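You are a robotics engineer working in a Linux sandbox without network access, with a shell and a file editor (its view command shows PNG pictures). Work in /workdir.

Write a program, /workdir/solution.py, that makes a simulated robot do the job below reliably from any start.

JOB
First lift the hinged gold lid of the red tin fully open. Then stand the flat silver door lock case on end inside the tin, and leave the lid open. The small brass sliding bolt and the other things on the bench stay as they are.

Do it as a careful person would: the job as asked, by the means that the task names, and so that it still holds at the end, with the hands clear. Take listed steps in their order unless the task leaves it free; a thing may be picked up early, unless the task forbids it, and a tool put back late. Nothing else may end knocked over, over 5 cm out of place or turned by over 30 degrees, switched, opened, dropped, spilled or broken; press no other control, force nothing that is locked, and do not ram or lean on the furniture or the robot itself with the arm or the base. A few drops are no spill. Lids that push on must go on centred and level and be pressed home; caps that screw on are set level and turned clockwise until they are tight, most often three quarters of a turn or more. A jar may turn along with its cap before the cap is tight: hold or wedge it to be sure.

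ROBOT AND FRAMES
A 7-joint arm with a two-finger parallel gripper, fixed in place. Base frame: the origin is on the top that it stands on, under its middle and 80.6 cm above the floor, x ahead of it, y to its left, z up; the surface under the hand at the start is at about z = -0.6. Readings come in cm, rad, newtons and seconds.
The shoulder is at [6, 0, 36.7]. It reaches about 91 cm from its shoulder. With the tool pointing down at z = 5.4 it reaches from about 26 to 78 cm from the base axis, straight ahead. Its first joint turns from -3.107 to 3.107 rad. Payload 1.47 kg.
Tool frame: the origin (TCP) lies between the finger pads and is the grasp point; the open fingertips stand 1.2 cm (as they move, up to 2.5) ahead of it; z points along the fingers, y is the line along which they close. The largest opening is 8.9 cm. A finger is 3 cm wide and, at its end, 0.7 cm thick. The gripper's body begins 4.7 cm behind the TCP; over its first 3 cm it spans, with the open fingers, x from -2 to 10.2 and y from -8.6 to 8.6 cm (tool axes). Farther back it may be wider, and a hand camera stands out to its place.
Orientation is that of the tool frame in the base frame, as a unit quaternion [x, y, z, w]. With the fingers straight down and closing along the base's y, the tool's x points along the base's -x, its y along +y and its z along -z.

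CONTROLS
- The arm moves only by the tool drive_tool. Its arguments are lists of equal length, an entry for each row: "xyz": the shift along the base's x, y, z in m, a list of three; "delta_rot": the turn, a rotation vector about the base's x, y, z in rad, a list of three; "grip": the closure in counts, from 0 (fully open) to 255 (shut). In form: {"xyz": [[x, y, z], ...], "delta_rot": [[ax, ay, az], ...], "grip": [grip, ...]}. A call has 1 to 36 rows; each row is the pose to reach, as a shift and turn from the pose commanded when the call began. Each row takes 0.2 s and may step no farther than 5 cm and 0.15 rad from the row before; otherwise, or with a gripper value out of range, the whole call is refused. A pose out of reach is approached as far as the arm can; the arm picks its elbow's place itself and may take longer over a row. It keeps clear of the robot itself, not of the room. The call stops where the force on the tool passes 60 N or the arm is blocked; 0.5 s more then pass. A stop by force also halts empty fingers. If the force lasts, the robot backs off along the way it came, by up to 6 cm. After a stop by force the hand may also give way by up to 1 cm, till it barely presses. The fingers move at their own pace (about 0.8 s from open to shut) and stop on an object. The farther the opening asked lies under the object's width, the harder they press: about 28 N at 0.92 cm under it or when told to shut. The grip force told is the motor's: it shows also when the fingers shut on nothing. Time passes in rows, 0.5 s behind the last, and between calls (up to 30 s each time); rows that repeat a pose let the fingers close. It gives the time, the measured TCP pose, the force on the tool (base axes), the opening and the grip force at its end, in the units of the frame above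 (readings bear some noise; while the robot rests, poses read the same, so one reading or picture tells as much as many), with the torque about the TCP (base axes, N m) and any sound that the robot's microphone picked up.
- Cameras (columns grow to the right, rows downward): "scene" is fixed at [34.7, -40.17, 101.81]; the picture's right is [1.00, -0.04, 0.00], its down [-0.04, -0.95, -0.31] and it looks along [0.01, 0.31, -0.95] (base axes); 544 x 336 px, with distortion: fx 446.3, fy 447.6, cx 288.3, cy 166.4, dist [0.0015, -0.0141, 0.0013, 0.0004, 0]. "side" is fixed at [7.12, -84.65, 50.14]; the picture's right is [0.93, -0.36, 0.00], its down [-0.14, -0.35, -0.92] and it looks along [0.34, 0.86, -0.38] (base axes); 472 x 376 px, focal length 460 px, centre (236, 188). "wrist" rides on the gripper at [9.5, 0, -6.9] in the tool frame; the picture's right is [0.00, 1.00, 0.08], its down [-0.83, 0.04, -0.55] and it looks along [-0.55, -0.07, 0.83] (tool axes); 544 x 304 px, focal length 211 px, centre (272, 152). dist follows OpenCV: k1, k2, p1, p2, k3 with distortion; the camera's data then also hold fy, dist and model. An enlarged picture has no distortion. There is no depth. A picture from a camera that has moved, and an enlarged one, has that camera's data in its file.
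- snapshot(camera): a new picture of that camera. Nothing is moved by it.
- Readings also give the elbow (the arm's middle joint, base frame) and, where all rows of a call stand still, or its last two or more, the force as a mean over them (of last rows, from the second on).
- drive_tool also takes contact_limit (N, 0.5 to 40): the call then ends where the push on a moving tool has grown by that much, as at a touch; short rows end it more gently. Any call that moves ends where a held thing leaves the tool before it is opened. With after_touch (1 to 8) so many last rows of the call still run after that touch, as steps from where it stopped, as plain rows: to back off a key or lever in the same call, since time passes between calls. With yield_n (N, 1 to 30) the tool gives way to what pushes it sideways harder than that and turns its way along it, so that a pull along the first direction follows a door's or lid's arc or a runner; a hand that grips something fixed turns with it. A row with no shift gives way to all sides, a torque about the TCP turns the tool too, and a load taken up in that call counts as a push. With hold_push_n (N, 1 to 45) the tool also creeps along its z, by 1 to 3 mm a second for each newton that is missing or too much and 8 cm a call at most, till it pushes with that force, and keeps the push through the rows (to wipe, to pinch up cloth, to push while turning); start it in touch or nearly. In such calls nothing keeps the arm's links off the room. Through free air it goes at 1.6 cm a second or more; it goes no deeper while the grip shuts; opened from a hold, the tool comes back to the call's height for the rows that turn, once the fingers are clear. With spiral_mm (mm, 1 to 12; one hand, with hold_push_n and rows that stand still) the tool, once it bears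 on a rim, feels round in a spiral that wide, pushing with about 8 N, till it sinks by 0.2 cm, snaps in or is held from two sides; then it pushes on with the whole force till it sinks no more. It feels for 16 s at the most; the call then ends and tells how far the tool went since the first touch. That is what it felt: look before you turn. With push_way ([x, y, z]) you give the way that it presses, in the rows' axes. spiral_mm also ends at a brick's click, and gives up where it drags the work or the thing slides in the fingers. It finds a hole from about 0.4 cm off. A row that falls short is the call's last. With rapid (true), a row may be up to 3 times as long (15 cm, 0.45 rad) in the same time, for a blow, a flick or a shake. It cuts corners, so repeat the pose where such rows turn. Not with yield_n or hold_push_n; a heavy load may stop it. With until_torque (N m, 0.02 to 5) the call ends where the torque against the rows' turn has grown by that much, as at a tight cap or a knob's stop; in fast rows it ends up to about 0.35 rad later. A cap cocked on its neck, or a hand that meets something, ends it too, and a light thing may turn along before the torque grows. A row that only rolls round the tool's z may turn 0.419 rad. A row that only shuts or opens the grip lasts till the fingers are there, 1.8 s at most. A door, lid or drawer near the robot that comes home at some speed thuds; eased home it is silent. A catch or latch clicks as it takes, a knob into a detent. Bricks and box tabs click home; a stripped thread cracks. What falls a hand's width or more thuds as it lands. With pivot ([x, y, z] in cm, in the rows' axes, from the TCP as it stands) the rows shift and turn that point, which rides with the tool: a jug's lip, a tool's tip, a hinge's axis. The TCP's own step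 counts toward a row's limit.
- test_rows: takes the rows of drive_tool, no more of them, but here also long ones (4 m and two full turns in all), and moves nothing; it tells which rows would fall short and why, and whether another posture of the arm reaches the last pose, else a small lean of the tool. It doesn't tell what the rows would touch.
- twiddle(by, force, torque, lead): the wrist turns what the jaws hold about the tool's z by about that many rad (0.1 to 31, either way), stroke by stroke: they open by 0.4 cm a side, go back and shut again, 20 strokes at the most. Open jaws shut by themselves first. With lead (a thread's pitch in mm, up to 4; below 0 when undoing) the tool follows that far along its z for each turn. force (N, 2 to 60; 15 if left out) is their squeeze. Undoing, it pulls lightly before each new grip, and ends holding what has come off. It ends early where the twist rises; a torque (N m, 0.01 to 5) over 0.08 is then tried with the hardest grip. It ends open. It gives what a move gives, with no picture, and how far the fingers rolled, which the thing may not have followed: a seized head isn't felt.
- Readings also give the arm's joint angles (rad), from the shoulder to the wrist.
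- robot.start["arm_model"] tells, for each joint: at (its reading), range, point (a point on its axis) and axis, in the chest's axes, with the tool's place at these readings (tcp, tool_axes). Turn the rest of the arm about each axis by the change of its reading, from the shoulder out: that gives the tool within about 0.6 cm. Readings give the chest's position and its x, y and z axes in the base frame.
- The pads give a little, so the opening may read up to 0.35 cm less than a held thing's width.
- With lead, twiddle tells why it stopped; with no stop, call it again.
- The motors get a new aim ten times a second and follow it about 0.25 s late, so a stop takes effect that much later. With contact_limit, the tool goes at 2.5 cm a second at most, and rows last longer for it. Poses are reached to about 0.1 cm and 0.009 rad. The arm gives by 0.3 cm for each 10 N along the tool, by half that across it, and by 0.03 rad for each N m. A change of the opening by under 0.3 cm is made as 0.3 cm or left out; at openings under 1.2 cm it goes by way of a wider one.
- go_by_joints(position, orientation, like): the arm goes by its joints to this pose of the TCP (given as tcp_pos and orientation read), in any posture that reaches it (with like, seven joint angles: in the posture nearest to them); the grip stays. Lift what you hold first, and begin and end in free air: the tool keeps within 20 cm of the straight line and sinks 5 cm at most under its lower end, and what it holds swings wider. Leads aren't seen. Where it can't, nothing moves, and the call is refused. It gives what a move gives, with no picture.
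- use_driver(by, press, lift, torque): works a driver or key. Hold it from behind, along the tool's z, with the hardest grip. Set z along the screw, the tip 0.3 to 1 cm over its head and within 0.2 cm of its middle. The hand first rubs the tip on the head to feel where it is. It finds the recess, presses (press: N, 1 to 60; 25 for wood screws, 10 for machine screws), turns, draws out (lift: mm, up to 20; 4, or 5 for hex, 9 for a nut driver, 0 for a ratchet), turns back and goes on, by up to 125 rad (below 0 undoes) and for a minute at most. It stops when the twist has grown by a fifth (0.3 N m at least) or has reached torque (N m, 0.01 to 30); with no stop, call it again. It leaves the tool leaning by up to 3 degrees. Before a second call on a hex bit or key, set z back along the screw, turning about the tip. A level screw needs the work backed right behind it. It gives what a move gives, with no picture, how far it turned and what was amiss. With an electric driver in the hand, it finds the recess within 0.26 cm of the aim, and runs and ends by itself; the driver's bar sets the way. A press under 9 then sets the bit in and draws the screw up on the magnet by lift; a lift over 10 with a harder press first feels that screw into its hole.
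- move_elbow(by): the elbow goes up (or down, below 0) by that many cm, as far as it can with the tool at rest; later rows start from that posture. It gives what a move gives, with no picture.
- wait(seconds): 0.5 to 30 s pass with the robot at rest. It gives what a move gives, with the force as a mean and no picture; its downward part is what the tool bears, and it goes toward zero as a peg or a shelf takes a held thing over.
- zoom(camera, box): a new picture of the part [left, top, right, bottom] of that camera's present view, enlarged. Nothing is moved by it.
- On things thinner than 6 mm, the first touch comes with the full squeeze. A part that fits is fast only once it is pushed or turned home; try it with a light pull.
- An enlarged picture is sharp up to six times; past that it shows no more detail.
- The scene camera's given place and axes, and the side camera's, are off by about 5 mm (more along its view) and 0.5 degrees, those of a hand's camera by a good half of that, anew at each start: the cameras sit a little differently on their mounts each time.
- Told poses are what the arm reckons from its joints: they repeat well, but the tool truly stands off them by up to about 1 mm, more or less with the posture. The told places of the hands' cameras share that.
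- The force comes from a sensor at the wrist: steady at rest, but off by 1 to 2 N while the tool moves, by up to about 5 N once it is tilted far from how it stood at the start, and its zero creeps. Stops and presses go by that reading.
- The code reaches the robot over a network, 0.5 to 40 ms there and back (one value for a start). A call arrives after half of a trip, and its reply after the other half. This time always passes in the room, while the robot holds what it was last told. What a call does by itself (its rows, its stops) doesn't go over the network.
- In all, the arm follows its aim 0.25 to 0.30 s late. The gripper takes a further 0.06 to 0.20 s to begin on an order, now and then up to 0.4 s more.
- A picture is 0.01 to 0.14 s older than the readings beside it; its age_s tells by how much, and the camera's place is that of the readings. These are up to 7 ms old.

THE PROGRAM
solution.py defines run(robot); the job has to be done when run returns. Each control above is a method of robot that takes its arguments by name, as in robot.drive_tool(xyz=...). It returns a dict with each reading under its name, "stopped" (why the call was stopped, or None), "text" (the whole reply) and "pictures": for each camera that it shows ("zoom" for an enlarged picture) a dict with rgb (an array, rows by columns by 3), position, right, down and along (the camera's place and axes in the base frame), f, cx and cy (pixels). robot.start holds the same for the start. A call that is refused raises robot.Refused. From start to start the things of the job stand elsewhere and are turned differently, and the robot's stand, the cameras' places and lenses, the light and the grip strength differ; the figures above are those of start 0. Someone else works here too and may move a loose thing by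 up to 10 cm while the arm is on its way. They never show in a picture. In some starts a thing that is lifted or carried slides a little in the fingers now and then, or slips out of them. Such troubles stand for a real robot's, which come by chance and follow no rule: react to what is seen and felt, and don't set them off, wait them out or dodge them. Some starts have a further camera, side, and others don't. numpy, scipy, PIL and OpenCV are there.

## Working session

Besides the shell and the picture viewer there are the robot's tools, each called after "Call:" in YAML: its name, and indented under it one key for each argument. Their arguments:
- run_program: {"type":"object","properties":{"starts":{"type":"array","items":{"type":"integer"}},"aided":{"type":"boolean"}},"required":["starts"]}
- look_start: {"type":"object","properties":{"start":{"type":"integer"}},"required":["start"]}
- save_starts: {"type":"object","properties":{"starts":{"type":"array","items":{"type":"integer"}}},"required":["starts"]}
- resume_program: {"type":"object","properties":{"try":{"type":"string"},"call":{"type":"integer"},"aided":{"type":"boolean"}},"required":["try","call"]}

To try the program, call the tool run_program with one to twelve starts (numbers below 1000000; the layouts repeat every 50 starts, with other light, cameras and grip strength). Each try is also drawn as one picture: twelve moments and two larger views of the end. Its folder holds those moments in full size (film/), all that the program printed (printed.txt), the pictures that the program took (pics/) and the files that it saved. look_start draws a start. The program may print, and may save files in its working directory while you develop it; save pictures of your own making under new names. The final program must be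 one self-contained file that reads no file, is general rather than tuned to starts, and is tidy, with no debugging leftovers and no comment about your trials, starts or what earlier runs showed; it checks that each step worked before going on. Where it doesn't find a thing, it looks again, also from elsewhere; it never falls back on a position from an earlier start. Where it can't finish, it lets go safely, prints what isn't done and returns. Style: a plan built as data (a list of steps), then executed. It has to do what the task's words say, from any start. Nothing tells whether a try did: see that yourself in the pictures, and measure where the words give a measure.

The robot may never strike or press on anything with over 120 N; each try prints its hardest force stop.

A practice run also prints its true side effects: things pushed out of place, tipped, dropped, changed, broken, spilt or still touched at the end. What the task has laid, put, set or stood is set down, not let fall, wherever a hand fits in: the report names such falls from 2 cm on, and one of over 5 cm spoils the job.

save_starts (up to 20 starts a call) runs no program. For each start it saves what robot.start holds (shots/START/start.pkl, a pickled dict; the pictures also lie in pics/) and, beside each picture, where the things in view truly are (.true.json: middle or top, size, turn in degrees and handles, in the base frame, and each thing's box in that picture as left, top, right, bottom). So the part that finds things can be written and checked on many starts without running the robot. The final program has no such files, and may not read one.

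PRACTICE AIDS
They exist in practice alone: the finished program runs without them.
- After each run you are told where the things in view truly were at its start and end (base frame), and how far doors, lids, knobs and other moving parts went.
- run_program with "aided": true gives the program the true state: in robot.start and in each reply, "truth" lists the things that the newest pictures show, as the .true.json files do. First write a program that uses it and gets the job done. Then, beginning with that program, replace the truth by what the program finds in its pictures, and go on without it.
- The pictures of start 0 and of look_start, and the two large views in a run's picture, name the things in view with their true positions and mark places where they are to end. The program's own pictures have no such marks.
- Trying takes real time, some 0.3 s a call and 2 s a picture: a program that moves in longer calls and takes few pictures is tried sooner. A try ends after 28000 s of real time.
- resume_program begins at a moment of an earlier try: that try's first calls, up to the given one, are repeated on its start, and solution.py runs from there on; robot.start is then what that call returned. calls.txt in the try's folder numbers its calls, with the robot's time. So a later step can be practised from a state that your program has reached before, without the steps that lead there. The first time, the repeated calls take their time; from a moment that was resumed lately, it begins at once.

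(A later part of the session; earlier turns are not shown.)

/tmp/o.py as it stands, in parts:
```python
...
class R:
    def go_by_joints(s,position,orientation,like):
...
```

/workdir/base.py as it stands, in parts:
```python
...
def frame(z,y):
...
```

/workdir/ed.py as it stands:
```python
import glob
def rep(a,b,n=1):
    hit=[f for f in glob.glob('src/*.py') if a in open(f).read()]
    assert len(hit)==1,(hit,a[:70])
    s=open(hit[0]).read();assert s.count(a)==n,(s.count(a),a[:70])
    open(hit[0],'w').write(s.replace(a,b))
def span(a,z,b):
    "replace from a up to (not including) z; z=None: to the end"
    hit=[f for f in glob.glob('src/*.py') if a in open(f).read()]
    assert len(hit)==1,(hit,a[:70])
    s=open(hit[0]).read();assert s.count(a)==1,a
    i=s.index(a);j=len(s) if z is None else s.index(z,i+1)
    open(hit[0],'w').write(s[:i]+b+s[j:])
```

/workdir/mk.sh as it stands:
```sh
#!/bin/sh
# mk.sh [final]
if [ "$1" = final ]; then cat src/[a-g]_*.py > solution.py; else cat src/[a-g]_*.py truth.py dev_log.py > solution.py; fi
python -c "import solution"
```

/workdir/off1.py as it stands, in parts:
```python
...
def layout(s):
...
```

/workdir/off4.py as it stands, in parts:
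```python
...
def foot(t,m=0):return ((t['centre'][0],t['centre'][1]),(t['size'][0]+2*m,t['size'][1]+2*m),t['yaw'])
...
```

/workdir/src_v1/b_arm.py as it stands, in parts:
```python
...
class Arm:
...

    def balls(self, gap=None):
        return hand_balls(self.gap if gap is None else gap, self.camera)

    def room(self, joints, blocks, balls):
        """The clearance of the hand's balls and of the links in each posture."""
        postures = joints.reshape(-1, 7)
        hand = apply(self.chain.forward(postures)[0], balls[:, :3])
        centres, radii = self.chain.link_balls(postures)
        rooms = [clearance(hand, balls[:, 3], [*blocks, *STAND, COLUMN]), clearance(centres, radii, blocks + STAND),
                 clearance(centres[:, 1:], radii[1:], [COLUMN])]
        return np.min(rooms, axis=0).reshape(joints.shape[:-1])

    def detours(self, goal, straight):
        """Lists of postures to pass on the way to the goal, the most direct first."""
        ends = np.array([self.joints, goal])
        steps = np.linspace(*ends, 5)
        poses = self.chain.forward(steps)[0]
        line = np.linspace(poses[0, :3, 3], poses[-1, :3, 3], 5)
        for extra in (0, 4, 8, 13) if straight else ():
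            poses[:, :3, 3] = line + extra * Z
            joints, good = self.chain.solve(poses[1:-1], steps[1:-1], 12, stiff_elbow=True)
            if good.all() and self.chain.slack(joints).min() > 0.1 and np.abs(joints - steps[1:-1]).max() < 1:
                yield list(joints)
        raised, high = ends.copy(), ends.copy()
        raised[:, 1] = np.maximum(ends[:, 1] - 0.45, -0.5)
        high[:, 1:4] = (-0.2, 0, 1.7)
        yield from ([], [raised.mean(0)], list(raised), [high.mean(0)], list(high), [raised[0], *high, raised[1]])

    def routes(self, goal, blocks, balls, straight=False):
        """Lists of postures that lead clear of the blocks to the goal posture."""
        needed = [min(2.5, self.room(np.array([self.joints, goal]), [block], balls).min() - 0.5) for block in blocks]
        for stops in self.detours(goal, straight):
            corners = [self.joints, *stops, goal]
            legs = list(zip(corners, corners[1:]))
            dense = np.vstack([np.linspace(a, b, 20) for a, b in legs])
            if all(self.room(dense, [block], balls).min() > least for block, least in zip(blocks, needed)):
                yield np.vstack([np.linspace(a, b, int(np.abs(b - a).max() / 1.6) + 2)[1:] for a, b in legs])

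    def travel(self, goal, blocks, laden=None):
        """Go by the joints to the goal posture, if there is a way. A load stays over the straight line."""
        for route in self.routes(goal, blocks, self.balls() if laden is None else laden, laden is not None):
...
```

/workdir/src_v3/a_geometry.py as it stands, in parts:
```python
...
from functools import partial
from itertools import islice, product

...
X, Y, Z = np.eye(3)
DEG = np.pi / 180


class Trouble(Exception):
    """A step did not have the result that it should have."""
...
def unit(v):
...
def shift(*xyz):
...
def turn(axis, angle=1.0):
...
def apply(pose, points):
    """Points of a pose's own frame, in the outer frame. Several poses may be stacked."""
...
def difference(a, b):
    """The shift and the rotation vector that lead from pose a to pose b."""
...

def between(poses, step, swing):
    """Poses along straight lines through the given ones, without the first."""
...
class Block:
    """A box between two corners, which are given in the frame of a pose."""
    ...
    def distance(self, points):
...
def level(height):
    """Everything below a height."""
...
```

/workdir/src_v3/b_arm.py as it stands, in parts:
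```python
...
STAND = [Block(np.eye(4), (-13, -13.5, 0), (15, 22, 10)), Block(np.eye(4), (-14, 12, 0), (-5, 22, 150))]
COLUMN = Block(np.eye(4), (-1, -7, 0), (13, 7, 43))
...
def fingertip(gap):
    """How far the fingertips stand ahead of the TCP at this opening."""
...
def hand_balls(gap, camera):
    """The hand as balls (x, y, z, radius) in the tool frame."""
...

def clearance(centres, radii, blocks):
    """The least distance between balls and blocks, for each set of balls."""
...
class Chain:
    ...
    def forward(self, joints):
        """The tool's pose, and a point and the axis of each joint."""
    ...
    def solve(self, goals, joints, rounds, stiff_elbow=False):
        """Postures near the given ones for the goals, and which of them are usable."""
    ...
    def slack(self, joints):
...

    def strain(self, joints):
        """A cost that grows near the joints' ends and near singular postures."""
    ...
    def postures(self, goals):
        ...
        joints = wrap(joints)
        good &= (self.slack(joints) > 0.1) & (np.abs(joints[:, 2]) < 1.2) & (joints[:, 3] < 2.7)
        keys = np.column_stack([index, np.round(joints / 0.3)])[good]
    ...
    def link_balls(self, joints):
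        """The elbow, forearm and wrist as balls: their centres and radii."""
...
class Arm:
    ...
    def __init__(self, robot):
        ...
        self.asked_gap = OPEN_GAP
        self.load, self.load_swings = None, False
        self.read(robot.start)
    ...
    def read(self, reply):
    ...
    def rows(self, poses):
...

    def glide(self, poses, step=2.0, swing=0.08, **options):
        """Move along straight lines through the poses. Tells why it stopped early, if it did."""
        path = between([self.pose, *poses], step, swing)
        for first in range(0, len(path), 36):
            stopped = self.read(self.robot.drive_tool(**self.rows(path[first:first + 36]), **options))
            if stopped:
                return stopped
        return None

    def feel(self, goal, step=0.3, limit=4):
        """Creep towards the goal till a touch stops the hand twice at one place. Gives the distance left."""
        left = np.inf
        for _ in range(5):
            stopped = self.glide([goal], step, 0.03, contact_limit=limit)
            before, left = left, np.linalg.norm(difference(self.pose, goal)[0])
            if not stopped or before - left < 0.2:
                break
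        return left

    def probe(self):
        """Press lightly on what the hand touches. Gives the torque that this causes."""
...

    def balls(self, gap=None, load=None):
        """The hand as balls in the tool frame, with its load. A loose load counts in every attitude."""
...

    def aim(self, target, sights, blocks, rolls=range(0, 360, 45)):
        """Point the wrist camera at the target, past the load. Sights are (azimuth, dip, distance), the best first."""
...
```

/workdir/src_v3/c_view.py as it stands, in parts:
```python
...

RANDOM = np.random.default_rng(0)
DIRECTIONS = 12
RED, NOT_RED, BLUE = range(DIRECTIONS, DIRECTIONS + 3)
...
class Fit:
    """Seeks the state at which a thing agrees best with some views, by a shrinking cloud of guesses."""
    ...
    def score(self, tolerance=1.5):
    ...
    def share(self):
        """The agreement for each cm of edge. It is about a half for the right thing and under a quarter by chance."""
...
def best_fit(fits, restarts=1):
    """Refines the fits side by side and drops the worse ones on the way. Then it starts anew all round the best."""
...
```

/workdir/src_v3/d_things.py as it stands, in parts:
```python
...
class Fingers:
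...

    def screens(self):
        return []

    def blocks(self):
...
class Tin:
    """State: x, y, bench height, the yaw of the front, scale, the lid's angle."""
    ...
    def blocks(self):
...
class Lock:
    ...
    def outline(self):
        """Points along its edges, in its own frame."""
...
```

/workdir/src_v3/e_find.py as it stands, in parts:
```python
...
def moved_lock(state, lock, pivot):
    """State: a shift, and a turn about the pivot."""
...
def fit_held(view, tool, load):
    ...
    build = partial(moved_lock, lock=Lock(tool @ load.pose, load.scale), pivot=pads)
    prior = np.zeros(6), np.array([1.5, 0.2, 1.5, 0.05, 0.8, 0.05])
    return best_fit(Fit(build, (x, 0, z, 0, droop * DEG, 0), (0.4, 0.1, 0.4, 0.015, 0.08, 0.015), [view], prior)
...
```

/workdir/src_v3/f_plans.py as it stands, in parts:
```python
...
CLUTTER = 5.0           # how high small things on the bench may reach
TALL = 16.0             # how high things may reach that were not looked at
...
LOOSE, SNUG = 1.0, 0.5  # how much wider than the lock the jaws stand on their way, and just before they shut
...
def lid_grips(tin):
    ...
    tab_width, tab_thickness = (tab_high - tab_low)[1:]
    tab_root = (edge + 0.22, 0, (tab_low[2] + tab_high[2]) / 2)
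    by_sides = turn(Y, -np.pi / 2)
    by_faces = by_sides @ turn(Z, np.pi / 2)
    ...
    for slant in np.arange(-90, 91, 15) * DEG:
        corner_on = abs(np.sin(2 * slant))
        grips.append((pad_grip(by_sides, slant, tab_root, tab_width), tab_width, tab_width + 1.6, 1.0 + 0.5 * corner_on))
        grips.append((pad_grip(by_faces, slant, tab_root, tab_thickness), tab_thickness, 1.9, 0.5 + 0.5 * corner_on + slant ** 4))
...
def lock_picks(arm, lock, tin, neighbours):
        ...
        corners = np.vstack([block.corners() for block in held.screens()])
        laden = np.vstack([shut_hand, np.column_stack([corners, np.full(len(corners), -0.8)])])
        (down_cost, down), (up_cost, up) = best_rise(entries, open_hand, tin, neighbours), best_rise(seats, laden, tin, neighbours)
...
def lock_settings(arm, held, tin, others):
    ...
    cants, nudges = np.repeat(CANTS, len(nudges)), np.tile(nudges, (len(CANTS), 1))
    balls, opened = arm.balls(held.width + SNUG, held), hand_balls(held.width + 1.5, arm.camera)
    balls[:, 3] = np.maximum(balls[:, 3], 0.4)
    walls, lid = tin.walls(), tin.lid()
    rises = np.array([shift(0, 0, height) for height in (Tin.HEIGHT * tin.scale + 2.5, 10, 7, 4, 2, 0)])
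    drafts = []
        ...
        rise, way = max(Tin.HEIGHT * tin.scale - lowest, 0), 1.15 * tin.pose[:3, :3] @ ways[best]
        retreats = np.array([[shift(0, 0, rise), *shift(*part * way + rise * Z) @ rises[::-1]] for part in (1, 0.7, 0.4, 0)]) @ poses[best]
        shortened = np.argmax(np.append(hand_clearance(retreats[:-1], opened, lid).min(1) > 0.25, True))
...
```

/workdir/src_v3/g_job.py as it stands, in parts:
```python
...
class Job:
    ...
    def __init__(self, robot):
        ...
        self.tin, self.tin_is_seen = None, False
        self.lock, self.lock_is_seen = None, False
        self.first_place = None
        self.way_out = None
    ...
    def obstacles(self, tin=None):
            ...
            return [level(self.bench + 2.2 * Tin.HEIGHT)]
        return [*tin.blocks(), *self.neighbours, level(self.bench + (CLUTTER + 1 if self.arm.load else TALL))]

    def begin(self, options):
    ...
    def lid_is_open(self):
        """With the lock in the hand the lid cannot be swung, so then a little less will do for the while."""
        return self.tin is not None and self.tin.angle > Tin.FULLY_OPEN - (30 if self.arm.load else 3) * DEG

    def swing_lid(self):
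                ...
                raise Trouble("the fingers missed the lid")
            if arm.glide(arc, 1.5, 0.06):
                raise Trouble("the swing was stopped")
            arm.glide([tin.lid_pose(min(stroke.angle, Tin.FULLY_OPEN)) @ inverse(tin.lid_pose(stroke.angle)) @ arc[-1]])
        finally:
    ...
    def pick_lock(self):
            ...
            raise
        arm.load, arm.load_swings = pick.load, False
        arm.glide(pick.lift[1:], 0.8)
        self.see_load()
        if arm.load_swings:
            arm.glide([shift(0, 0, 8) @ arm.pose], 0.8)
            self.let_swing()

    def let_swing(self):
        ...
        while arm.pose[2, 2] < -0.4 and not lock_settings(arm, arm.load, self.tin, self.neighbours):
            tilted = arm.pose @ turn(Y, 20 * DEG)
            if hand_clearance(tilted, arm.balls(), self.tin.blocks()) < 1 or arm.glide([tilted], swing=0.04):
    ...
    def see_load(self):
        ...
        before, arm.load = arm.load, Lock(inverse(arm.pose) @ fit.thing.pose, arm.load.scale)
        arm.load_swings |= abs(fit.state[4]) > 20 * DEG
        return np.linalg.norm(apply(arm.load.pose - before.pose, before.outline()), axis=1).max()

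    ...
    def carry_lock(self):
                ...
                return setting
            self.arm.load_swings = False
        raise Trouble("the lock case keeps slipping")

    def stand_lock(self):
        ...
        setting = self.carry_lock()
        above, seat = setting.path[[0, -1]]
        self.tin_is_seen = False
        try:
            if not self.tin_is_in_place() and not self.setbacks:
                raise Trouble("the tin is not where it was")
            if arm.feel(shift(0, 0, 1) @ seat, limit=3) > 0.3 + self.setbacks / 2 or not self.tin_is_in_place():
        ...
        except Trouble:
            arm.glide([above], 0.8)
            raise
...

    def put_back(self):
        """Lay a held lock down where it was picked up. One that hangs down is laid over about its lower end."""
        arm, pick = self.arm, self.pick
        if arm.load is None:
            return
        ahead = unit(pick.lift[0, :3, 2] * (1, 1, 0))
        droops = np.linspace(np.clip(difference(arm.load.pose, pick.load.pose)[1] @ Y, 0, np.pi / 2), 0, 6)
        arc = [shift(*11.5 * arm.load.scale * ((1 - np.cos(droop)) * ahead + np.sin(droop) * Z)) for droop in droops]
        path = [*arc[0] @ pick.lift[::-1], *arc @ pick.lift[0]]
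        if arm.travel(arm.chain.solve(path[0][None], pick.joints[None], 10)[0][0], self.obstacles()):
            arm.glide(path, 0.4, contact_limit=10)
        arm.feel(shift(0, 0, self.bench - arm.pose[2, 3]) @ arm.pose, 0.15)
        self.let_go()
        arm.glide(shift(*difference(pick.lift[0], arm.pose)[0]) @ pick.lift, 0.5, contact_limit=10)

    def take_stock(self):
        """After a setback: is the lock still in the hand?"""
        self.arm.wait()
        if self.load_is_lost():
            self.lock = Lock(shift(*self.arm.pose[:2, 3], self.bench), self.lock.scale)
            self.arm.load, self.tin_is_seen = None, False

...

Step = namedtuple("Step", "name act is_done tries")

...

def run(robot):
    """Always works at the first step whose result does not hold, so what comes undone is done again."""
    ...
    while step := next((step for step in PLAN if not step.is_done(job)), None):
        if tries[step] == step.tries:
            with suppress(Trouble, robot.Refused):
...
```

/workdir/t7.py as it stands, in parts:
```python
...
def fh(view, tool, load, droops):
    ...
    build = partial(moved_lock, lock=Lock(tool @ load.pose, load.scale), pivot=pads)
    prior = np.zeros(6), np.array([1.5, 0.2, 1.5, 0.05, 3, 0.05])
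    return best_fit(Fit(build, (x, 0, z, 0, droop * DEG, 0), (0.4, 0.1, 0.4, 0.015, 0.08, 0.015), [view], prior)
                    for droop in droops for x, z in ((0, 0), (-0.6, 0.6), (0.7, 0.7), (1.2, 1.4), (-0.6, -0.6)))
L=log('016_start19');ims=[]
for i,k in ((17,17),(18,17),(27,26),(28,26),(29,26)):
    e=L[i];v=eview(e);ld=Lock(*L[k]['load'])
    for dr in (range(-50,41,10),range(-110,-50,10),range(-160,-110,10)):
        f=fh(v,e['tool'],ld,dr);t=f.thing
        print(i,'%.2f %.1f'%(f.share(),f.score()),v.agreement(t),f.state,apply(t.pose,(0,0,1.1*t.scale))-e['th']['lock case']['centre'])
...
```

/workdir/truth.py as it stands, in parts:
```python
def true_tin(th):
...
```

View /workdir/m.png

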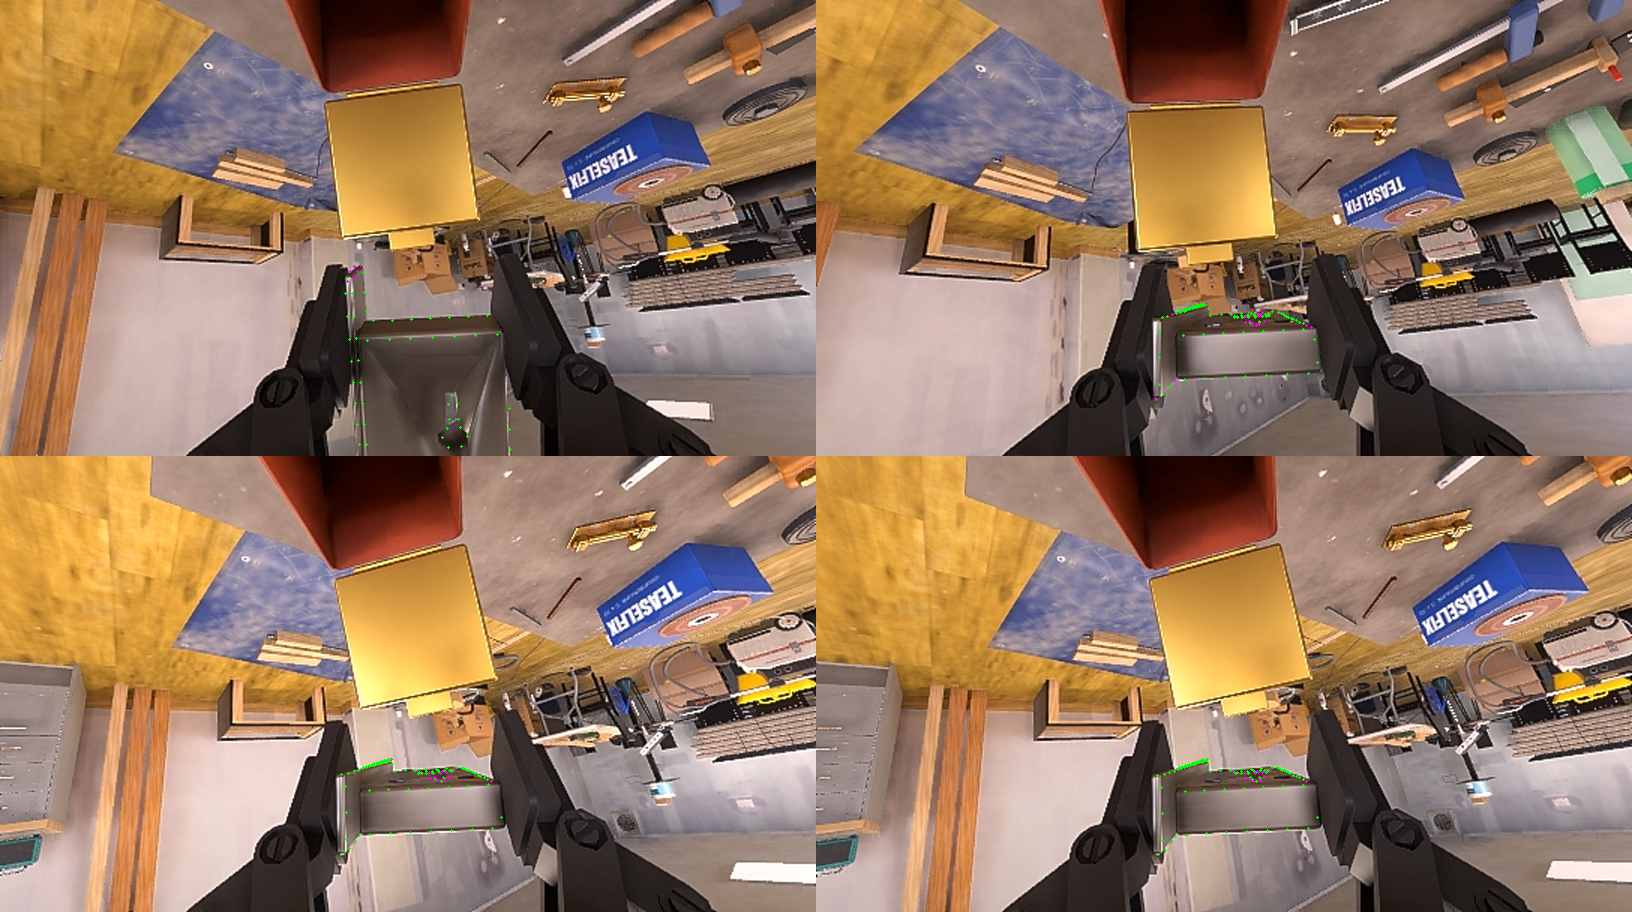

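```bash
cd /workdir && cat > e5.py <<'E'
from ed import *
# RANDOM is needed by the arm too
rep('RANDOM = np.random.default_rng(0)\nDIRECTIONS','DIRECTIONS')
rep('DEG = np.pi / 180\n','DEG = np.pi / 180\nRANDOM = np.random.default_rng(0)\n')
rep('''def between(poses''','''def distance(a, b):
    return np.linalg.norm(b[:3, 3] - a[:3, 3])


def between(poses''')
rep('''def clearance(centres''','''def swing_balls(load):
    """Wherever a held lock may get to if it swings in the fingers, as balls in the tool frame."""
    spokes = product(np.arange(-60, 61, 15) * DEG, np.multiply((4.5, 8, 11.5), load.scale), (-load.width / 2, load.width / 2))
    return np.array([(reach * np.sin(angle) - 0.8, y, reach * np.cos(angle) + 1.4, 1.0) for angle, reach, y in spokes])


def clearance(centres''')
rep('self.load, self.load_swings = None, False','self.load = None')
span('    def glide(self','    def probe(','''    def glide(self, poses, step=2.0, swing=0.08, **options):
        """Move along straight lines through the poses. Tells whether it ended early."""
        path = between([self.pose, *poses], step, swing)
        for first in range(0, len(path), 36):
            part = path[first:first + 36]
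            if self.read(self.robot.drive_tool(**self.rows(part), **options)) or distance(self.pose, part[-1]) > 2:
                return True
        return False

    def feel(self, goal, step=0.3, limit=4):
        """Creep towards the goal till a touch stops the hand twice at one place. Gives the distance left."""
        left = np.inf
        for _ in range(5):
            stopped = self.glide([goal], step, 0.03, contact_limit=limit)
            before, left = left, distance(self.pose, goal)
            if not stopped or before - left < 0.2:
                break
        return left

''')
span('    def balls(self','    def aim(','''    def balls(self, gap=None):
        """The hand as balls in the tool frame: as it is now, with what it holds, or else empty at this opening."""
        balls = hand_balls(self.gap if gap is None else gap, self.camera)
        return np.vstack([balls, swing_balls(self.load)]) if self.load and gap is None else balls

    def rooms(self, joints, blocks, balls):
        """The clearance of the hand's balls and the links, from each block and from the robot's own parts, in each posture."""
        hand = apply(self.chain.forward(joints)[0], balls[:, :3])
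        centres, radii = self.chain.link_balls(joints)
        centres, radii = np.concatenate([centres, hand], 1), np.append(radii, balls[:, 3])
        rooms = [clearance(centres, radii, [block]) for block in blocks + STAND]
        return np.array([*rooms, clearance(centres[:, 1:], radii[1:], [COLUMN])])

    def room(self, joints, blocks, balls):
        return self.rooms(joints.reshape(-1, 7), blocks, balls).min(0).reshape(joints.shape[:-1])

    def detours(self, goal):
        """Random ways of four legs to the goal posture, the shortest first. Fingers with a load keep pointing downwards."""
        bows = np.sin(np.pi * np.outer(np.linspace(0, 1, 5), (1, 2, 3))) * (1, 0.5, 0.3)
        sizes = np.linspace(0, (0.35, 0.6, 0.15, 0.6, 0.5, 0.6, 0.4), 4000)[:, None]
        ways = np.linspace(self.joints, goal, 5) + bows @ (sizes * RANDOM.normal(size=(len(sizes), 3, 7)))
        poses = self.chain.forward(ways.reshape(-1, 7))[0].reshape(-1, 5, 4, 4)
        costs = sum(np.linalg.norm(np.diff(track, axis=1), axis=-1).sum(1) for track in (ways, poses[..., :3, 3] / 20))
        good = self.chain.is_comfortable(ways[:, 1:-1], 0.02).all(1)
        if self.load:
            good &= poses[..., 2, 2].max(1) < max(*poses[0, [0, -1], 2, 2], -0.7) + 0.2
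        return ways[good][np.argsort(costs[good])]

    def route(self, goal, blocks, climb):
        """Postures that lead clear of the blocks to the goal. From tight ends the clearance has to climb by so many cm a rad."""
        balls, parts = self.balls(), RANDOM.permutation(np.arange(1, 40) / 40)
        ends = self.rooms(np.array([self.joints, goal]), blocks, balls)
        ends -= np.clip(ends / 3, 0.15, 0.5)
        climb *= np.abs(goal - self.joints).max()
        for ways in np.array_split(self.detours(goal), (1, 20, 100, 400, 1200)):
            for part in takewhile(lambda _: len(ways), parts):
                leg, rest = int(4 * part), 4 * part % 1
                needed = np.minimum((ends + (climb * part, climb * (1 - part))).min(1, keepdims=True), 2.5)
                ways = ways[np.all(self.rooms((1 - rest) * ways[:, leg] + rest * ways[:, leg + 1], blocks, balls) > needed, 0)]
            if len(ways):
                return list(ways[0, 1:])
        return []

    def go_to(self, joints):
        pose = self.chain.forward(joints[None])[0][0]
        orientation = Rotation.from_matrix(pose[:3, :3]).as_quat()
        if self.read(self.robot.go_by_joints(position=pose[:3, 3].tolist(), orientation=orientation.tolist(), like=joints.tolist())):
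            raise Trouble("the arm was stopped on its way")

    def travel(self, goal, blocks):
        """Go by the joints to the goal posture, if there is a way."""
        for climb in (4, 2, 0):
            with suppress(self.robot.Refused):
                if route := self.route(goal, blocks, climb):
                    for joints in route:
                        self.go_to(joints)
                    return True
        return False

''')
rep('from itertools import islice, product','from itertools import islice, product, takewhile')
rep('''    def strain(self''','''    def is_comfortable(self, joints, margin):
        """Whether the joints are off their ends by the margin, with the elbow up and not folded tight."""
        return (self.slack(joints) > margin) & (np.abs(joints[..., 2]) < 1.5 - 3 * margin) & (joints[..., 3] < 2.85 - 1.5 * margin)

    def strain(self''')
rep("good &= (self.slack(joints) > 0.1) & (np.abs(joints[:, 2]) < 1.2) & (joints[:, 3] < 2.7)","good &= self.is_comfortable(joints, 0.1)")
rep('''    def screens(self):
        cross =''','''    def sweep(self):
        """The space that it may take up, however the lid stands."""
        return Block(self.pose, *np.array([(-7.8, -self.HALF, 0), (5.7, self.HALF, 22.1)]) * self.scale)

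    def screens(self):
        cross =''')
span('''    prior = np.zeros(6), np.array([1.5, 0.2, 1.5, 0.05, 0.8''',None,'''    prior = np.zeros(6), np.array([1.5, 0.2, 1.5, 0.05, 3, 0.05])
    slides = (0, 0), (-0.6, 0.6), (0.7, 0.7), (1.2, 1.4), (-0.8, -0.4)
    fits = [best_fit(Fit(build, (x, 0, z, 0, droop * DEG, 0), (0.4, 0.1, 0.4, 0.015, 0.08, 0.015), [view], prior)
                     for droop in range(first, first + 60, 10) for x, z in slides) for first in (-20, -80, -140)]
    return max(fits, key=lambda fit: fit.score() * abs(fit.share()))


''')
# settings begin above the lid
rep('''    balls, opened = arm.balls(held.width + SNUG, held), hand_balls(held.width + 1.5, arm.camera)
    balls[:, 3] = np.maximum(balls[:, 3], 0.4)
''','''    balls = np.vstack([arm.balls(held.width + SNUG), np.insert(apply(held.pose, held.outline()), 3, 0.4, axis=1)])
    opened = arm.balls(held.width + 1.5)
''')
rep("for height in (Tin.HEIGHT * tin.scale + 2.5, 10, 7, 4, 2, 0)])","for height in (22.5 * tin.scale, 18 * tin.scale, 14 * tin.scale, 10, 7, 4, 2, 0)])")
rep("@ rises[::-1]] for part","@ rises[:1:-1]] for part")
rep("laden = np.vstack([shut_hand, np.column_stack([corners, np.full(len(corners), -0.8)])])","laden = np.vstack([shut_hand, np.insert(corners, 3, -0.8, axis=1)])")
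rep('''    tab_root = (edge + 0.22, 0, (tab_low[2] + tab_high[2]) / 2)
''','')
rep('''        corner_on = abs(np.sin(2 * slant))
''','''        tab_root = (edge + 0.22 + 0.16 * abs(np.sin(slant)), 0, (tab_low[2] + tab_high[2]) / 2)
        corner_on = abs(np.sin(2 * slant))
''')
# job
rep('''        return [*tin.blocks(), *self.neighbours, level(self.bench + (CLUTTER + 1 if self.arm.load else TALL))]
''','''        unseen = [level(self.bench + (CLUTTER if self.arm.load else TALL))] + ([] if self.tin_is_seen else [tin.sweep()])
        return tin.blocks() + self.neighbours + unseen
''')
rep('''            if arm.glide(arc, 1.5, 0.06):
                raise Trouble("the swing was stopped")
''','''            stopped = arm.glide(arc, 1.5, 0.06)
            self.tin = Tin((*tin.state[:5], min(tin.angle + np.linalg.norm(difference(grasp, arm.pose)[1]), Tin.FULLY_OPEN)))
            if stopped:
                raise Trouble("the swing was stopped")
            self.full_swings += stroke.angle > Tin.FULLY_OPEN
''')
rep('''        """With the lock in the hand the lid cannot be swung, so then a little less will do for the while."""
        return self.tin is not None and self.tin.angle > Tin.FULLY_OPEN - (30 if self.arm.load else 3) * DEG
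''','''        """A lid that stops short time and again is at its stop. While the hand is not free, less will do for the while."""
        return self.tin is not None and self.tin.angle > Tin.FULLY_OPEN - (20 if self.arm.load else 1 + 1.5 * self.full_swings) * DEG
''')
rep('''        self.lock, self.lock_is_seen = None, False
''','''        self.full_swings = 0
        self.lock, self.lock_is_seen = None, False
''')
rep('''        arm.load, arm.load_swings = pick.load, False
        arm.glide(pick.lift[1:], 0.8)
        self.see_load()
        if arm.load_swings:
            arm.glide([shift(0, 0, 8) @ arm.pose], 0.8)
            self.let_swing()
''','''        arm.load = pick.load
        arm.glide(pick.lift[1:], 0.8)
        self.see_load()
        self.let_swing()
''')
rep("tilted = arm.pose @ turn(Y, 20 * DEG)","tilted = shift(0, 0, 4) @ arm.pose @ turn(Y, 20 * DEG)")
rep('''        arm.load_swings |= abs(fit.state[4]) > 20 * DEG
''','')
rep('''            self.arm.load_swings = False
''','')
rep('''        above, seat = setting.path[[0, -1]]
''','''        top, above, seat = setting.path[[0, 2, -1]]
''')
rep('''            if not self.tin_is_in_place() and not self.setbacks:
''','''            if arm.feel(above, 0.5, limit=3) > 0.3 or not (self.setbacks or self.tin_is_in_place()):
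''')
rep("arm.glide([above], 0.8)","arm.glide([top], 0.8)")
span('    def put_back(self','    def take_stock','''    def put_back(self):
        """Lay a held lock down where it was picked up. If it hangs down and touches early, lay it over about its foot."""
        arm, pick = self.arm, self.pick
        if arm.load is None:
            return
        seat, length = pick.lift[0], 11.5 * arm.load.scale
        if not arm.travel(arm.chain.solve(pick.lift[-1:], pick.joints[None], 10)[0][0], self.obstacles()):
            raise Trouble("there is no way to put the lock case back")
        for pose in pick.lift[-2::-1]:
            if arm.feel(pose) > 0.3:
                break
        height = arm.pose[2, 3] - seat[2, 3]
        if height > 1.5:
            ahead, droops = unit(seat[:3, 2] * (1, 1, 0)), np.linspace(np.arcsin(min(height / length, 1)), 0, 6)
            arc = [shift(*length * ((1 - np.cos(droop)) * ahead + np.sin(droop) * Z)) @ seat for droop in droops]
            arm.glide(shift(0, 0, 2) @ [arm.pose, arc[0]], 0.5, contact_limit=10)
            arm.glide(arc, 0.4, contact_limit=25)
        self.let_go()
        arm.glide(shift(*difference(seat, arm.pose)[0]) @ pick.lift, 0.5, contact_limit=10)

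''')
span('Step = namedtuple','def run(','''# A step is given up after so many tries, or so many setbacks.
Step = namedtuple("Step", "name act is_done tries setbacks")

PLAN = [
    Step("check the wrist camera", Job.calibrate, lambda job: job.eyes.offset is not None, 4, 4),
    Step("find the red tin", Job.find_tin, lambda job: job.tin_is_seen, 24, 3),
    Step("find the lock case", Job.find_lock, lambda job: job.lock_is_seen or job.arm.load, 24, 3),
    Step("open the lid fully", Job.swing_lid, Job.lid_is_open, 12, 8),
    Step("make room beside the lock case", Job.make_room, lambda job: job.way_out is None, 8, 8),
    Step("pick up the lock case", Job.pick_lock, lambda job: job.arm.load or job.lock_stands_in_tin(), 14, 12),
    Step("stand the lock case in the tin", Job.stand_lock, Job.lock_stands_in_tin, 10, 8),
]


''')
rep("if tries[step] == step.tries:","if tries[step] == step.tries or setbacks[step] == step.setbacks:")
E
python e5.py && grep -n "distance" src/*.py | grep -v "block.distance\|distance_to" | cut -c1-170; ./mk.sh; cat off2.py
```

```text
src/a_geometry.py:66:def distance(a, b):
src/a_geometry.py:97:    def distance(self, points):
src/b_arm.py:49:    """The least distance between balls and blocks, for each set of balls."""
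src/b_arm.py:188:            if self.read(self.robot.drive_tool(**self.rows(part), **options)) or distance(self.pose, part[-1]) > 2:
src/b_arm.py:193:        """Creep towards the goal till a touch stops the hand twice at one place. Gives the distance left."""
src/b_arm.py:197:            before, left = left, distance(self.pose, goal)
src/b_arm.py:275:        """Point the wrist camera at the target, past the load. Sights are (azimuth, dip, distance), the best first."""
src/b_arm.py:277:        for (rank, (azimuth, dip, distance)), roll, aside in product(enumerate(sights), rolls, (-0.6, 0.6) if self.load else (0,)):
src/b_arm.py:278:            eye = shift(*target) @ turn(Z, azimuth) @ turn(Y, np.pi / 2 + dip) @ shift(0, 0, -distance)
src/c_view.py:15:    return np.minimum(cv2.distanceTransform((~mask).astype(np.uint8), cv2.DIST_L2, 5), 200)
src/f_plans.py:198:    distances = (np.sign(heading) * (Tin.HALF - Tin.WALL) * tin.scale - edge[..., :2]) / heading
src/f_plans.py:199:    return back * distances.min((1, 2))[:, None]
src/g_job.py:58:# Places on the bench to look at in a search: bearing from the shoulder in degrees, and distance.
src/g_job.py:95:        """Sights are (azimuth from the target's bearing, dip) in degrees, and distance."""
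src/g_job.py:97:        sights = [(bearing + azimuth * DEG, dip * DEG, distance) for azimuth, dip, distance in sights]
src/g_job.py:100:    def go_to_lookout(self, bearing, distance):
src/g_job.py:101:        target = self.arm.chain.points[0] * (1, 1, 0) + apply(turn(Z, bearing * DEG), distance * X)
src/g_job.py:127:            middle, distance = (corners.min(0) + corners.max(0)) / 2, 21 + 0.75 * np.ptp(corners[:, 2])
src/g_job.py:128:            sides = [[(side * azimuth, dip, distance) for azimuth, dip in ((60, 45), (45, 45), (25, 45), (45, 65))] for side in (1, -1)]
src/g_job.py:178:    def lock_is_by_tin(self, distance):
src/g_job.py:179:        return self.lock is not None and np.linalg.norm(self.lock.middle()[:2] - self.tin.state[:2]) < distance
src/g_job.py:237:        distance = np.linalg.norm(back)
src/g_job.py:238:        way = back * min(1, 4 / distance) if 1.5 < distance < 12 else 1.3 * unit(self.way_out * (1, 1, 0))
exec(open('off1.py').read().split("if __name__")[0])
def sinfo(st,h,tin):
    L=inverse(tin.pose)@st.path[-1]@h.pose;w=np.linalg.norm(way_to_wall(L[None],tin));cant=-np.arcsin(L[2,1])
    return 'c%.1f yaw %4.0f cant %2.0f lean %2.0f short %.1f ease %.1f'%(st.cost,np.arctan2(-L[0,1],L[1,1])/DEG,cant/DEG,(w/11.5/tin.scale-cant)/DEG,st.short,np.linalg.norm((st.retreat[1]-st.retreat[0])[:3,3])/w/1.15)
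for s in [int(a) for a in sys.argv[1:]] or range(40):
    A,th=layout(s);tin=true_tin(th);lock=true_lock(th);box=true_box(th)
    tin=Tin([*tin.state[:5],Tin.FULLY_OPEN]);t=time.time()
    held=Lock(inverse(lock_grip(lock,-1,45*DEG)),lock.scale);o=[]
    for d in (0,60):
        h=moved_lock(np.array([0,0,0,0,-d*DEG,0]),held,shift(-1.1,0,fingertip(held.width)-.4))
        st=lock_settings(A,h,tin,box);o.append(sinfo(st[0],h,tin) if st else '  --')
    print(s,'s%.2f'%tin.scale,' | '.join(o),'%.1fs'%(time.time()-t))
```

```bash
cd /workdir && python - <<'E'
from ed import *
rep('def distance(a, b)','def separation(a, b)');rep('distance(self.pose, part','separation(self.pose, part');rep('distance(self.pose, goal','separation(self.pose, goal')
E
./mk.sh; sed -n 1,14p off1.py | cut -c1-200; nproc; cat > off5.py <<'E'
exec(open('off2.py').read().split("for s in [int")[0])
def one(s):
    A,th=layout(s);tin=true_tin(th);lock=true_lock(th);box=true_box(th)
    tin=Tin([*tin.state[:5],Tin.FULLY_OPEN]);o=[]
    P=lock_picks(A,lock,tin,box)
    if not P:return '%d no pick'%s
    p=P[0];A.joints=A.chain.solve(p.lift[-1:],p.joints[None],10)[0][0];A.gap=lock.width
    for d in (0,25,50,90):
        h=A.load=moved_lock(np.array([0,0,0,0,-d*DEG,0]),p.load,shift(-1.1,0,fingertip(lock.width)-.4))
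        st=lock_settings(A,h,tin,box)
        if not st:o.append('      --      ');continue
        t=time.time()
        for k,(x,c) in enumerate(product(st[:3],(4,2,0))):
            r=A.route(x.joints,tin.blocks()+box+[level(tin.state[2]+5)],c)
            if r:break
        if not r:o.append('NO ROUTE');continue
        Q=A.chain.forward(np.array([A.joints]+r))[0];u=unit((Q[-1]-Q[0])[:2,3]);dev=(Q[:,:2,3]-Q[0,:2,3])@(-u[1],u[0])
        o.append('c%4.1f sh%.1f k%d z%2.0f out%3.0f %.1fs'%(x.cost,x.short,k,Q[:,2,3].max(),dev.max(),time.time()-t))
    return '%2d '%s+' | '.join(o)
from multiprocessing import Pool
for r in Pool(4).imap(one,[int(a) for a in sys.argv[1:]] or range(40)):print(r,flush=True)
E
OMP_NUM_THREADS=1 OPENBLAS_NUM_THREADS=1 python off5.py
```

```text
exec(open('data.py').read())
def layout(s):
    class r:start=pickle.load(open(f'shots/{s}/start.pkl','rb'))
    th={}
    for f in glob.glob(f'shots/{s}/pics/*.true.json'):
        for t in json.load(open(f))['things']: th[t['name']]=t
    for f in sorted(glob.glob(f'runs/*_start{s}/log.pkl'))[-1:]:
        for e in pickle.load(open(f,'rb'))[0]:
            for t in e['truth']: th.setdefault(t['name'],t)
    return Arm(r),th
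def pinfo(p,lock):
    g=inverse(lock.pose)@p.path[-1];u=inverse(lock.pose)@p.lift[0]
    return f"end {np.sign(g[0,3]):.0f} dip {np.arcsin(abs(u[2,2]))/DEG:.0f} lean {np.arcsin(g[2,1])/DEG:.0f} swing {np.arcsin(u[0,1])/DEG:.0f} slant {np.linalg.norm((p.path[0]-p.path[-1])[:2,3]):.0f} 
if __name__=='__main__':
2
 0 c 3.1 sh0.0 k0 z39 out 11 0.6s | c 1.8 sh0.0 k0 z36 out 10 1.1s | c 2.3 sh0.0 k0 z36 out  9 1.0s | c 1.5 sh0.0 k0 z37 out 14 0.6s
 1 c 2.8 sh0.0 k0 z42 out  8 0.6s | c 1.4 sh0.0 k0 z41 out 10 1.0s | c 2.0 sh0.0 k0 z42 out  1 0.4s | c 1.1 sh0.0 k0 z43 out 10 0.5s
 2 c 3.7 sh0.0 k0 z35 out  1 0.1s | c 1.7 sh0.0 k0 z36 out  6 0.2s | c 1.6 sh0.0 k0 z37 out  6 0.2s | c 3.6 sh0.0 k0 z37 out  7 0.4s
 3 c 3.9 sh0.0 k0 z37 out  8 0.4s | c 1.9 sh0.0 k0 z38 out 12 0.4s | c 1.7 sh0.0 k0 z38 out  9 0.4s | c 2.0 sh0.0 k0 z39 out 10 0.3s
 4 c 3.8 sh0.0 k0 z33 out  4 0.2s | c 2.4 sh0.0 k0 z33 out 10 0.3s | c 2.2 sh0.0 k0 z34 out  5 0.2s | c 2.7 sh0.0 k0 z34 out  9 0.3s
 5 c 3.2 sh0.0 k0 z39 out  7 0.8s | c 1.6 sh0.0 k0 z38 out 10 0.7s | c 2.4 sh0.0 k0 z46 out 11 0.5s | c 1.1 sh0.0 k0 z39 out  3 0.3s
 6 c 3.5 sh0.0 k0 z38 out 13 0.6s | c 1.7 sh0.0 k0 z36 out 13 1.0s | c 2.0 sh0.0 k0 z37 out  9 1.2s | c 1.5 sh0.0 k0 z37 out 12 0.8s
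 7 c 2.9 sh0.0 k0 z34 out  6 0.3s | c 1.6 sh0.0 k0 z35 out  2 0.2s | c 3.6 sh0.0 k0 z36 out  1 0.3s | c 1.6 sh0.0 k0 z37 out 12 0.7s
 8 c 3.2 sh0.0 k0 z39 out  7 0.7s | c 1.7 sh0.0 k0 z38 out 10 0.9s | c 2.3 sh0.0 k0 z39 out 10 0.8s | c 1.5 sh0.0 k0 z42 out  6 0.8s
 9 c 3.4 sh0.0 k0 z34 out  3 1.0s | c 1.9 sh0.0 k0 z35 out  7 0.4s | c 2.3 sh0.0 k0 z36 out  6 0.3s | c 1.5 sh0.0 k0 z36 out  3 0.4s
10 c 3.8 sh0.0 k0 z44 out 14 0.5s | c 2.7 sh0.0 k0 z40 out  6 0.4s | c 3.3 sh0.0 k0 z44 out 11 1.0s | c 2.3 sh0.0 k0 z41 out  4 2.1s
11 c 3.6 sh0.0 k0 z38 out 10 0.7s | c 5.0 sh0.0 k0 z38 out 11 0.6s | c 3.2 sh0.0 k0 z35 out  1 0.6s | c 2.4 sh0.0 k0 z35 out  5 0.3s
12 c 3.8 sh0.0 k0 z38 out  8 0.9s | c 3.0 sh0.0 k0 z36 out  5 0.6s | c 1.3 sh0.0 k0 z37 out  8 0.3s | c 3.3 sh0.0 k0 z38 out  4 0.3s
13 c 2.9 sh0.0 k0 z41 out  9 0.6s | c 1.7 sh0.0 k0 z40 out 10 0.8s | c 2.0 sh0.0 k0 z39 out  5 0.7s | c 1.2 sh0.0 k0 z42 out  6 0.6s
14 c 2.8 sh0.0 k0 z36 out  4 0.3s | c 1.5 sh0.0 k0 z37 out  3 0.2s | c 2.0 sh0.0 k0 z37 out  6 0.1s | c 1.1 sh0.0 k0 z37 out  2 0.4s
15 c 3.9 sh0.0 k0 z37 out  3 0.2s | c 4.3 sh0.0 k0 z38 out 10 0.2s | c 1.8 sh0.0 k0 z39 out  9 0.5s | c 4.2 sh0.0 k0 z39 out  4 0.2s
16 c 3.1 sh0.0 k0 z41 out 10 0.5s | c 1.7 sh0.0 k0 z39 out 11 0.8s | c 2.2 sh0.0 k0 z41 out  7 0.9s | c 1.3 sh0.0 k0 z41 out 10 0.8s
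17 c 3.2 sh0.0 k0 z39 out  1 0.6s | c 1.8 sh0.0 k0 z38 out  7 0.9s | c 2.3 sh0.0 k0 z41 out 13 0.7s | c 1.4 sh0.0 k0 z41 out 11 1.0s
18 c 3.2 sh0.0 k0 z38 out 21 0.5s | c 2.2 sh0.0 k0 z37 out  6 0.8s | c 2.2 sh0.0 k0 z41 out  5 0.6s | c 1.8 sh0.0 k0 z36 out 15 0.7s
19 c 2.9 sh0.0 k0 z44 out 11 0.5s | c 1.5 sh0.0 k0 z41 out 14 0.8s | c 1.9 sh0.0 k0 z43 out 10 0.8s | c 1.2 sh0.0 k0 z41 out 13 0.8s
20 c 2.9 sh0.0 k0 z35 out  6 0.2s | c 1.5 sh0.0 k0 z36 out  8 0.1s | c 2.0 sh0.0 k0 z37 out  9 0.2s | c 1.2 sh0.0 k0 z37 out  7 0.2s
21 c 3.2 sh0.0 k0 z39 out  8 0.8s | c 3.3 sh0.0 k0 z39 out  8 1.0s | c10.2 sh0.0 k0 z38 out  7 0.7s | c 1.3 sh0.0 k0 z38 out  8 0.6s
22 c 3.3 sh0.0 k0 z36 out  7 0.1s | c 1.3 sh0.0 k0 z37 out  7 0.2s | c 2.1 sh0.0 k0 z37 out  4 0.2s | c 2.0 sh0.0 k0 z38 out 14 0.3s
23 c 3.2 sh0.0 k0 z33 out  1 0.6s | c 2.4 sh0.0 k0 z34 out  4 0.2s | c 2.2 sh0.0 k0 z34 out  6 0.2s | c 1.5 sh0.0 k0 z34 out  1 0.1s
24 c 5.7 sh0.0 k0 z36 out  4 0.2s | c 5.3 sh0.0 k0 z37 out  7 0.3s | c 1.7 sh0.0 k0 z37 out  9 0.4s | c 2.3 sh0.0 k0 z38 out  8 0.4s
25 c 4.0 sh0.0 k0 z42 out  6 0.5s | c 1.7 sh0.0 k0 z43 out  4 0.7s | c 2.7 sh0.0 k0 z42 out 11 0.5s | c 2.1 sh0.0 k0 z43 out  6 0.6s
26 c 3.9 sh0.0 k0 z37 out  5 0.3s | c 2.8 sh0.0 k0 z37 out 10 0.2s | c 2.6 sh0.0 k0 z38 out  2 0.2s | c 2.0 sh0.0 k0 z38 out  3 0.3s
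27 c 6.4 sh0.0 k0 z38 out  3 0.9s | c 5.8 sh0.0 k0 z37 out  6 0.7s |       --       | c 2.5 sh0.0 k0 z41 out  3 0.7s
28 c 3.2 sh0.0 k1 z41 out 13 2.1s | c 1.9 sh0.0 k0 z46 out  6 1.5s | c 5.2 sh0.0 k0 z60 out  9 1.6s | c 1.6 sh0.0 k1 z35 out 26 2.5s
29 c 3.2 sh0.0 k0 z41 out 11 0.5s | c 1.6 sh0.0 k0 z43 out  7 0.9s | c 1.7 sh0.0 k0 z42 out 10 0.8s | c 1.2 sh0.0 k0 z43 out  7 0.5s
30 c 3.0 sh0.0 k0 z35 out  5 0.2s | c 1.6 sh0.0 k0 z36 out  4 0.2s | c 2.0 sh0.0 k0 z36 out  5 0.2s | c 1.1 sh0.0 k0 z36 out  8 0.3s
31 c 3.1 sh0.0 k0 z37 out 11 0.6s | c 1.7 sh0.0 k0 z37 out  8 1.0s | c 2.2 sh0.0 k0 z37 out  8 1.4s | c 1.2 sh0.0 k0 z36 out 10 1.0s
32 c 3.1 sh0.0 k0 z34 out  1 0.8s | c 2.0 sh0.0 k0 z35 out  3 0.3s | c 2.1 sh0.0 k0 z35 out  5 0.3s | c 1.3 sh0.0 k0 z35 out  1 0.2s
33 c 3.3 sh0.0 k0 z34 out 15 0.7s | c 1.9 sh0.0 k0 z37 out 14 0.6s | c 2.2 sh0.0 k0 z35 out  9 1.0s | c 1.6 sh0.0 k0 z38 out 13 0.6s
34 c 5.9 sh0.0 k0 z32 out  4 0.2s | c 5.3 sh0.0 k0 z33 out  5 0.2s | c 2.4 sh0.0 k0 z34 out  6 0.5s | c 2.9 sh0.0 k0 z34 out  7 0.3s
35 c 2.9 sh0.0 k0 z35 out 16 0.5s | c 1.6 sh0.0 k0 z35 out 12 0.9s | c 2.6 sh0.0 k0 z36 out  9 0.1s | c 1.5 sh0.0 k0 z36 out 14 0.4s
36 c 3.6 sh0.0 k0 z35 out  9 0.3s | c 2.3 sh0.0 k0 z37 out  7 0.6s | c 3.0 sh0.0 k0 z37 out  9 0.4s | c 2.3 sh0.0 k0 z35 out  3 0.2s
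37 c 3.2 sh0.0 k0 z32 out  2 0.4s | c 2.8 sh0.0 k0 z33 out  3 0.2s |       --       | c 1.8 sh0.0 k0 z34 out  1 0.4s
38 c 3.9 sh0.0 k0 z48 out  8 0.3s | c 2.4 sh0.0 k0 z39 out  0 0.5s | c 3.9 sh0.0 k0 z40 out  6 0.3s | c 2.0 sh0.0 k0 z44 out 10 0.3s
39 c 3.6 sh0.0 k0 z34 out  2 0.2s | c 1.8 sh0.0 k0 z35 out  7 0.1s | c 2.2 sh0.0 k0 z35 out  4 0.1s | c 2.3 sh0.0 k0 z36 out  4 0.1s
```

```bash
cd /workdir && python - <<'E'
from ed import *
span('    def detours(self','    def route(self','''    def detours(self, goal):
        """Random ways of four legs to the goal posture, the best first.

        A load keeps near the straight line, and so over the bench, under fingers that point downwards.
        """
        direct = np.linspace(self.joints, goal, 5)
        line = self.chain.forward(direct)[0]
        line[:, :3, 3] = np.linspace(line[0, :3, 3], line[-1, :3, 3], 5)
        to_line = self.chain.solve(line, direct, 8, stiff_elbow=True)[0] - direct
        bows = np.sin(np.pi * np.outer(np.linspace(0, 1, 5), (1, 2, 3))) * (1, 0.5, 0.3)
        sizes = np.linspace(0, (0.35, 0.6, 0.15, 0.6, 0.5, 0.6, 0.4), 4000)[:, None]
        ways = direct + RANDOM.random((len(sizes), 1, 1)) ** 0.5 * to_line + bows @ RANDOM.normal(0, sizes, (len(sizes), 3, 7))
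        poses = self.chain.forward(ways.reshape(-1, 7))[0].reshape(-1, 5, 4, 4)
        costs = track_length(ways) + track_length(poses[..., :3, 3]) / 20
        good = self.chain.is_comfortable(ways[:, 1:-1], 0.02).all(1)
        if self.load:
            across = unit(np.cross(line[-1, :3, 3] - line[0, :3, 3], Z))
            costs += np.abs((poses - line)[..., :3, 3] @ across).sum(1) / 10
            good &= poses[..., 2, 2].max(1) < max(*line[[0, -1], 2, 2], -0.7) + 0.2
        return ways[good][np.argsort(costs[good])]

''')
rep('def between(poses','''def track_length(points):
    return np.linalg.norm(np.diff(points, axis=-2), axis=-1).sum(-1)


def between(poses''')
E
./mk.sh; sed -i "s/o.append('c%4.1f sh%.1f k%d z%2.0f out%3.0f %.1fs'%(x.cost,x.short,k,/o.append('k%d z%2.0f out%3.0f %.1fs'%(k,/" off5.py; sed -i 's/for d in (0,25,50,90)/for d in (0,90)/;s/Pool(4)/Pool(2)/' off5.py; OMP_NUM_THREADS=1 OPENBLAS_NUM_THREADS=1 python off5.py | paste - -
```

```text
 0 k0 z38 out  0 0.4s | k0 z40 out  1 0.3s	 1 k0 z43 out  4 0.3s | k0 z43 out  0 0.3s
 2 k0 z35 out  0 0.1s | k0 z37 out  1 0.1s	 3 k0 z37 out  3 0.3s | k0 z40 out  2 0.2s
 4 k0 z33 out  1 0.4s | k0 z34 out  1 0.1s	 5 k0 z39 out  2 0.3s | k0 z39 out  1 0.1s
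 6 k0 z39 out  2 0.3s | k0 z39 out  3 0.1s	 7 k0 z34 out  0 0.2s | k0 z36 out  0 0.1s
 8 k0 z42 out  3 0.2s | k0 z40 out  3 0.1s	 9 k0 z34 out  0 0.2s | k0 z36 out  1 0.1s
10 k0 z37 out  0 0.1s | k0 z38 out  4 0.2s	11 k0 z34 out  2 0.2s | k0 z35 out  0 0.1s
12 k0 z36 out  5 0.4s | k0 z38 out  1 0.1s	13 k0 z42 out  5 0.3s | k0 z44 out  3 1.0s
14 k0 z36 out  1 0.1s | k0 z37 out  1 0.1s	15 k0 z37 out  1 0.1s | k0 z39 out  0 0.1s
16 k0 z38 out  5 0.4s | k0 z44 out  1 0.4s	17 k0 z39 out  3 0.5s | k0 z39 out  3 0.5s
18 k0 z39 out  4 0.4s | k0 z38 out  1 0.1s	19 k0 z40 out 10 0.4s | k0 z43 out  7 0.2s
20 k0 z35 out  1 0.1s | k0 z37 out  1 0.1s	21 k0 z38 out  3 0.5s | k0 z39 out  1 0.1s
22 k0 z36 out  1 0.1s | k0 z38 out  0 0.1s	23 k0 z33 out  0 0.1s | k0 z34 out  1 0.1s
24 k0 z36 out  1 0.3s | k0 z39 out  0 0.2s	25 k0 z44 out  3 0.3s | k0 z39 out  2 0.4s
26 k0 z37 out  3 0.1s | k0 z38 out  3 0.1s	27 k0 z38 out  2 0.5s | k0 z40 out  2 0.4s
28 k0 z43 out  2 0.2s | k0 z44 out 13 0.7s	29 k0 z48 out  4 0.3s | k0 z41 out  4 0.1s
30 k0 z35 out  1 0.1s | k0 z36 out  0 0.1s	31 k0 z40 out  2 0.1s | k0 z41 out  2 0.3s
32 k0 z34 out  1 0.1s | k0 z35 out  0 0.1s	33 k0 z42 out  2 0.4s | k0 z38 out  3 0.4s
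34 k0 z32 out  1 0.3s | k0 z37 out  1 0.6s	35 k0 z57 out 18 1.1s | k0 z36 out 16 1.7s
36 k0 z36 out  0 0.4s | k0 z35 out  4 0.1s	37 k0 z32 out  1 0.2s | k0 z34 out  0 0.1s
38 k0 z43 out  0 0.3s | k0 z42 out  2 0.4s	39 k0 z34 out  0 0.1s | k0 z36 out  1 0.1s
```

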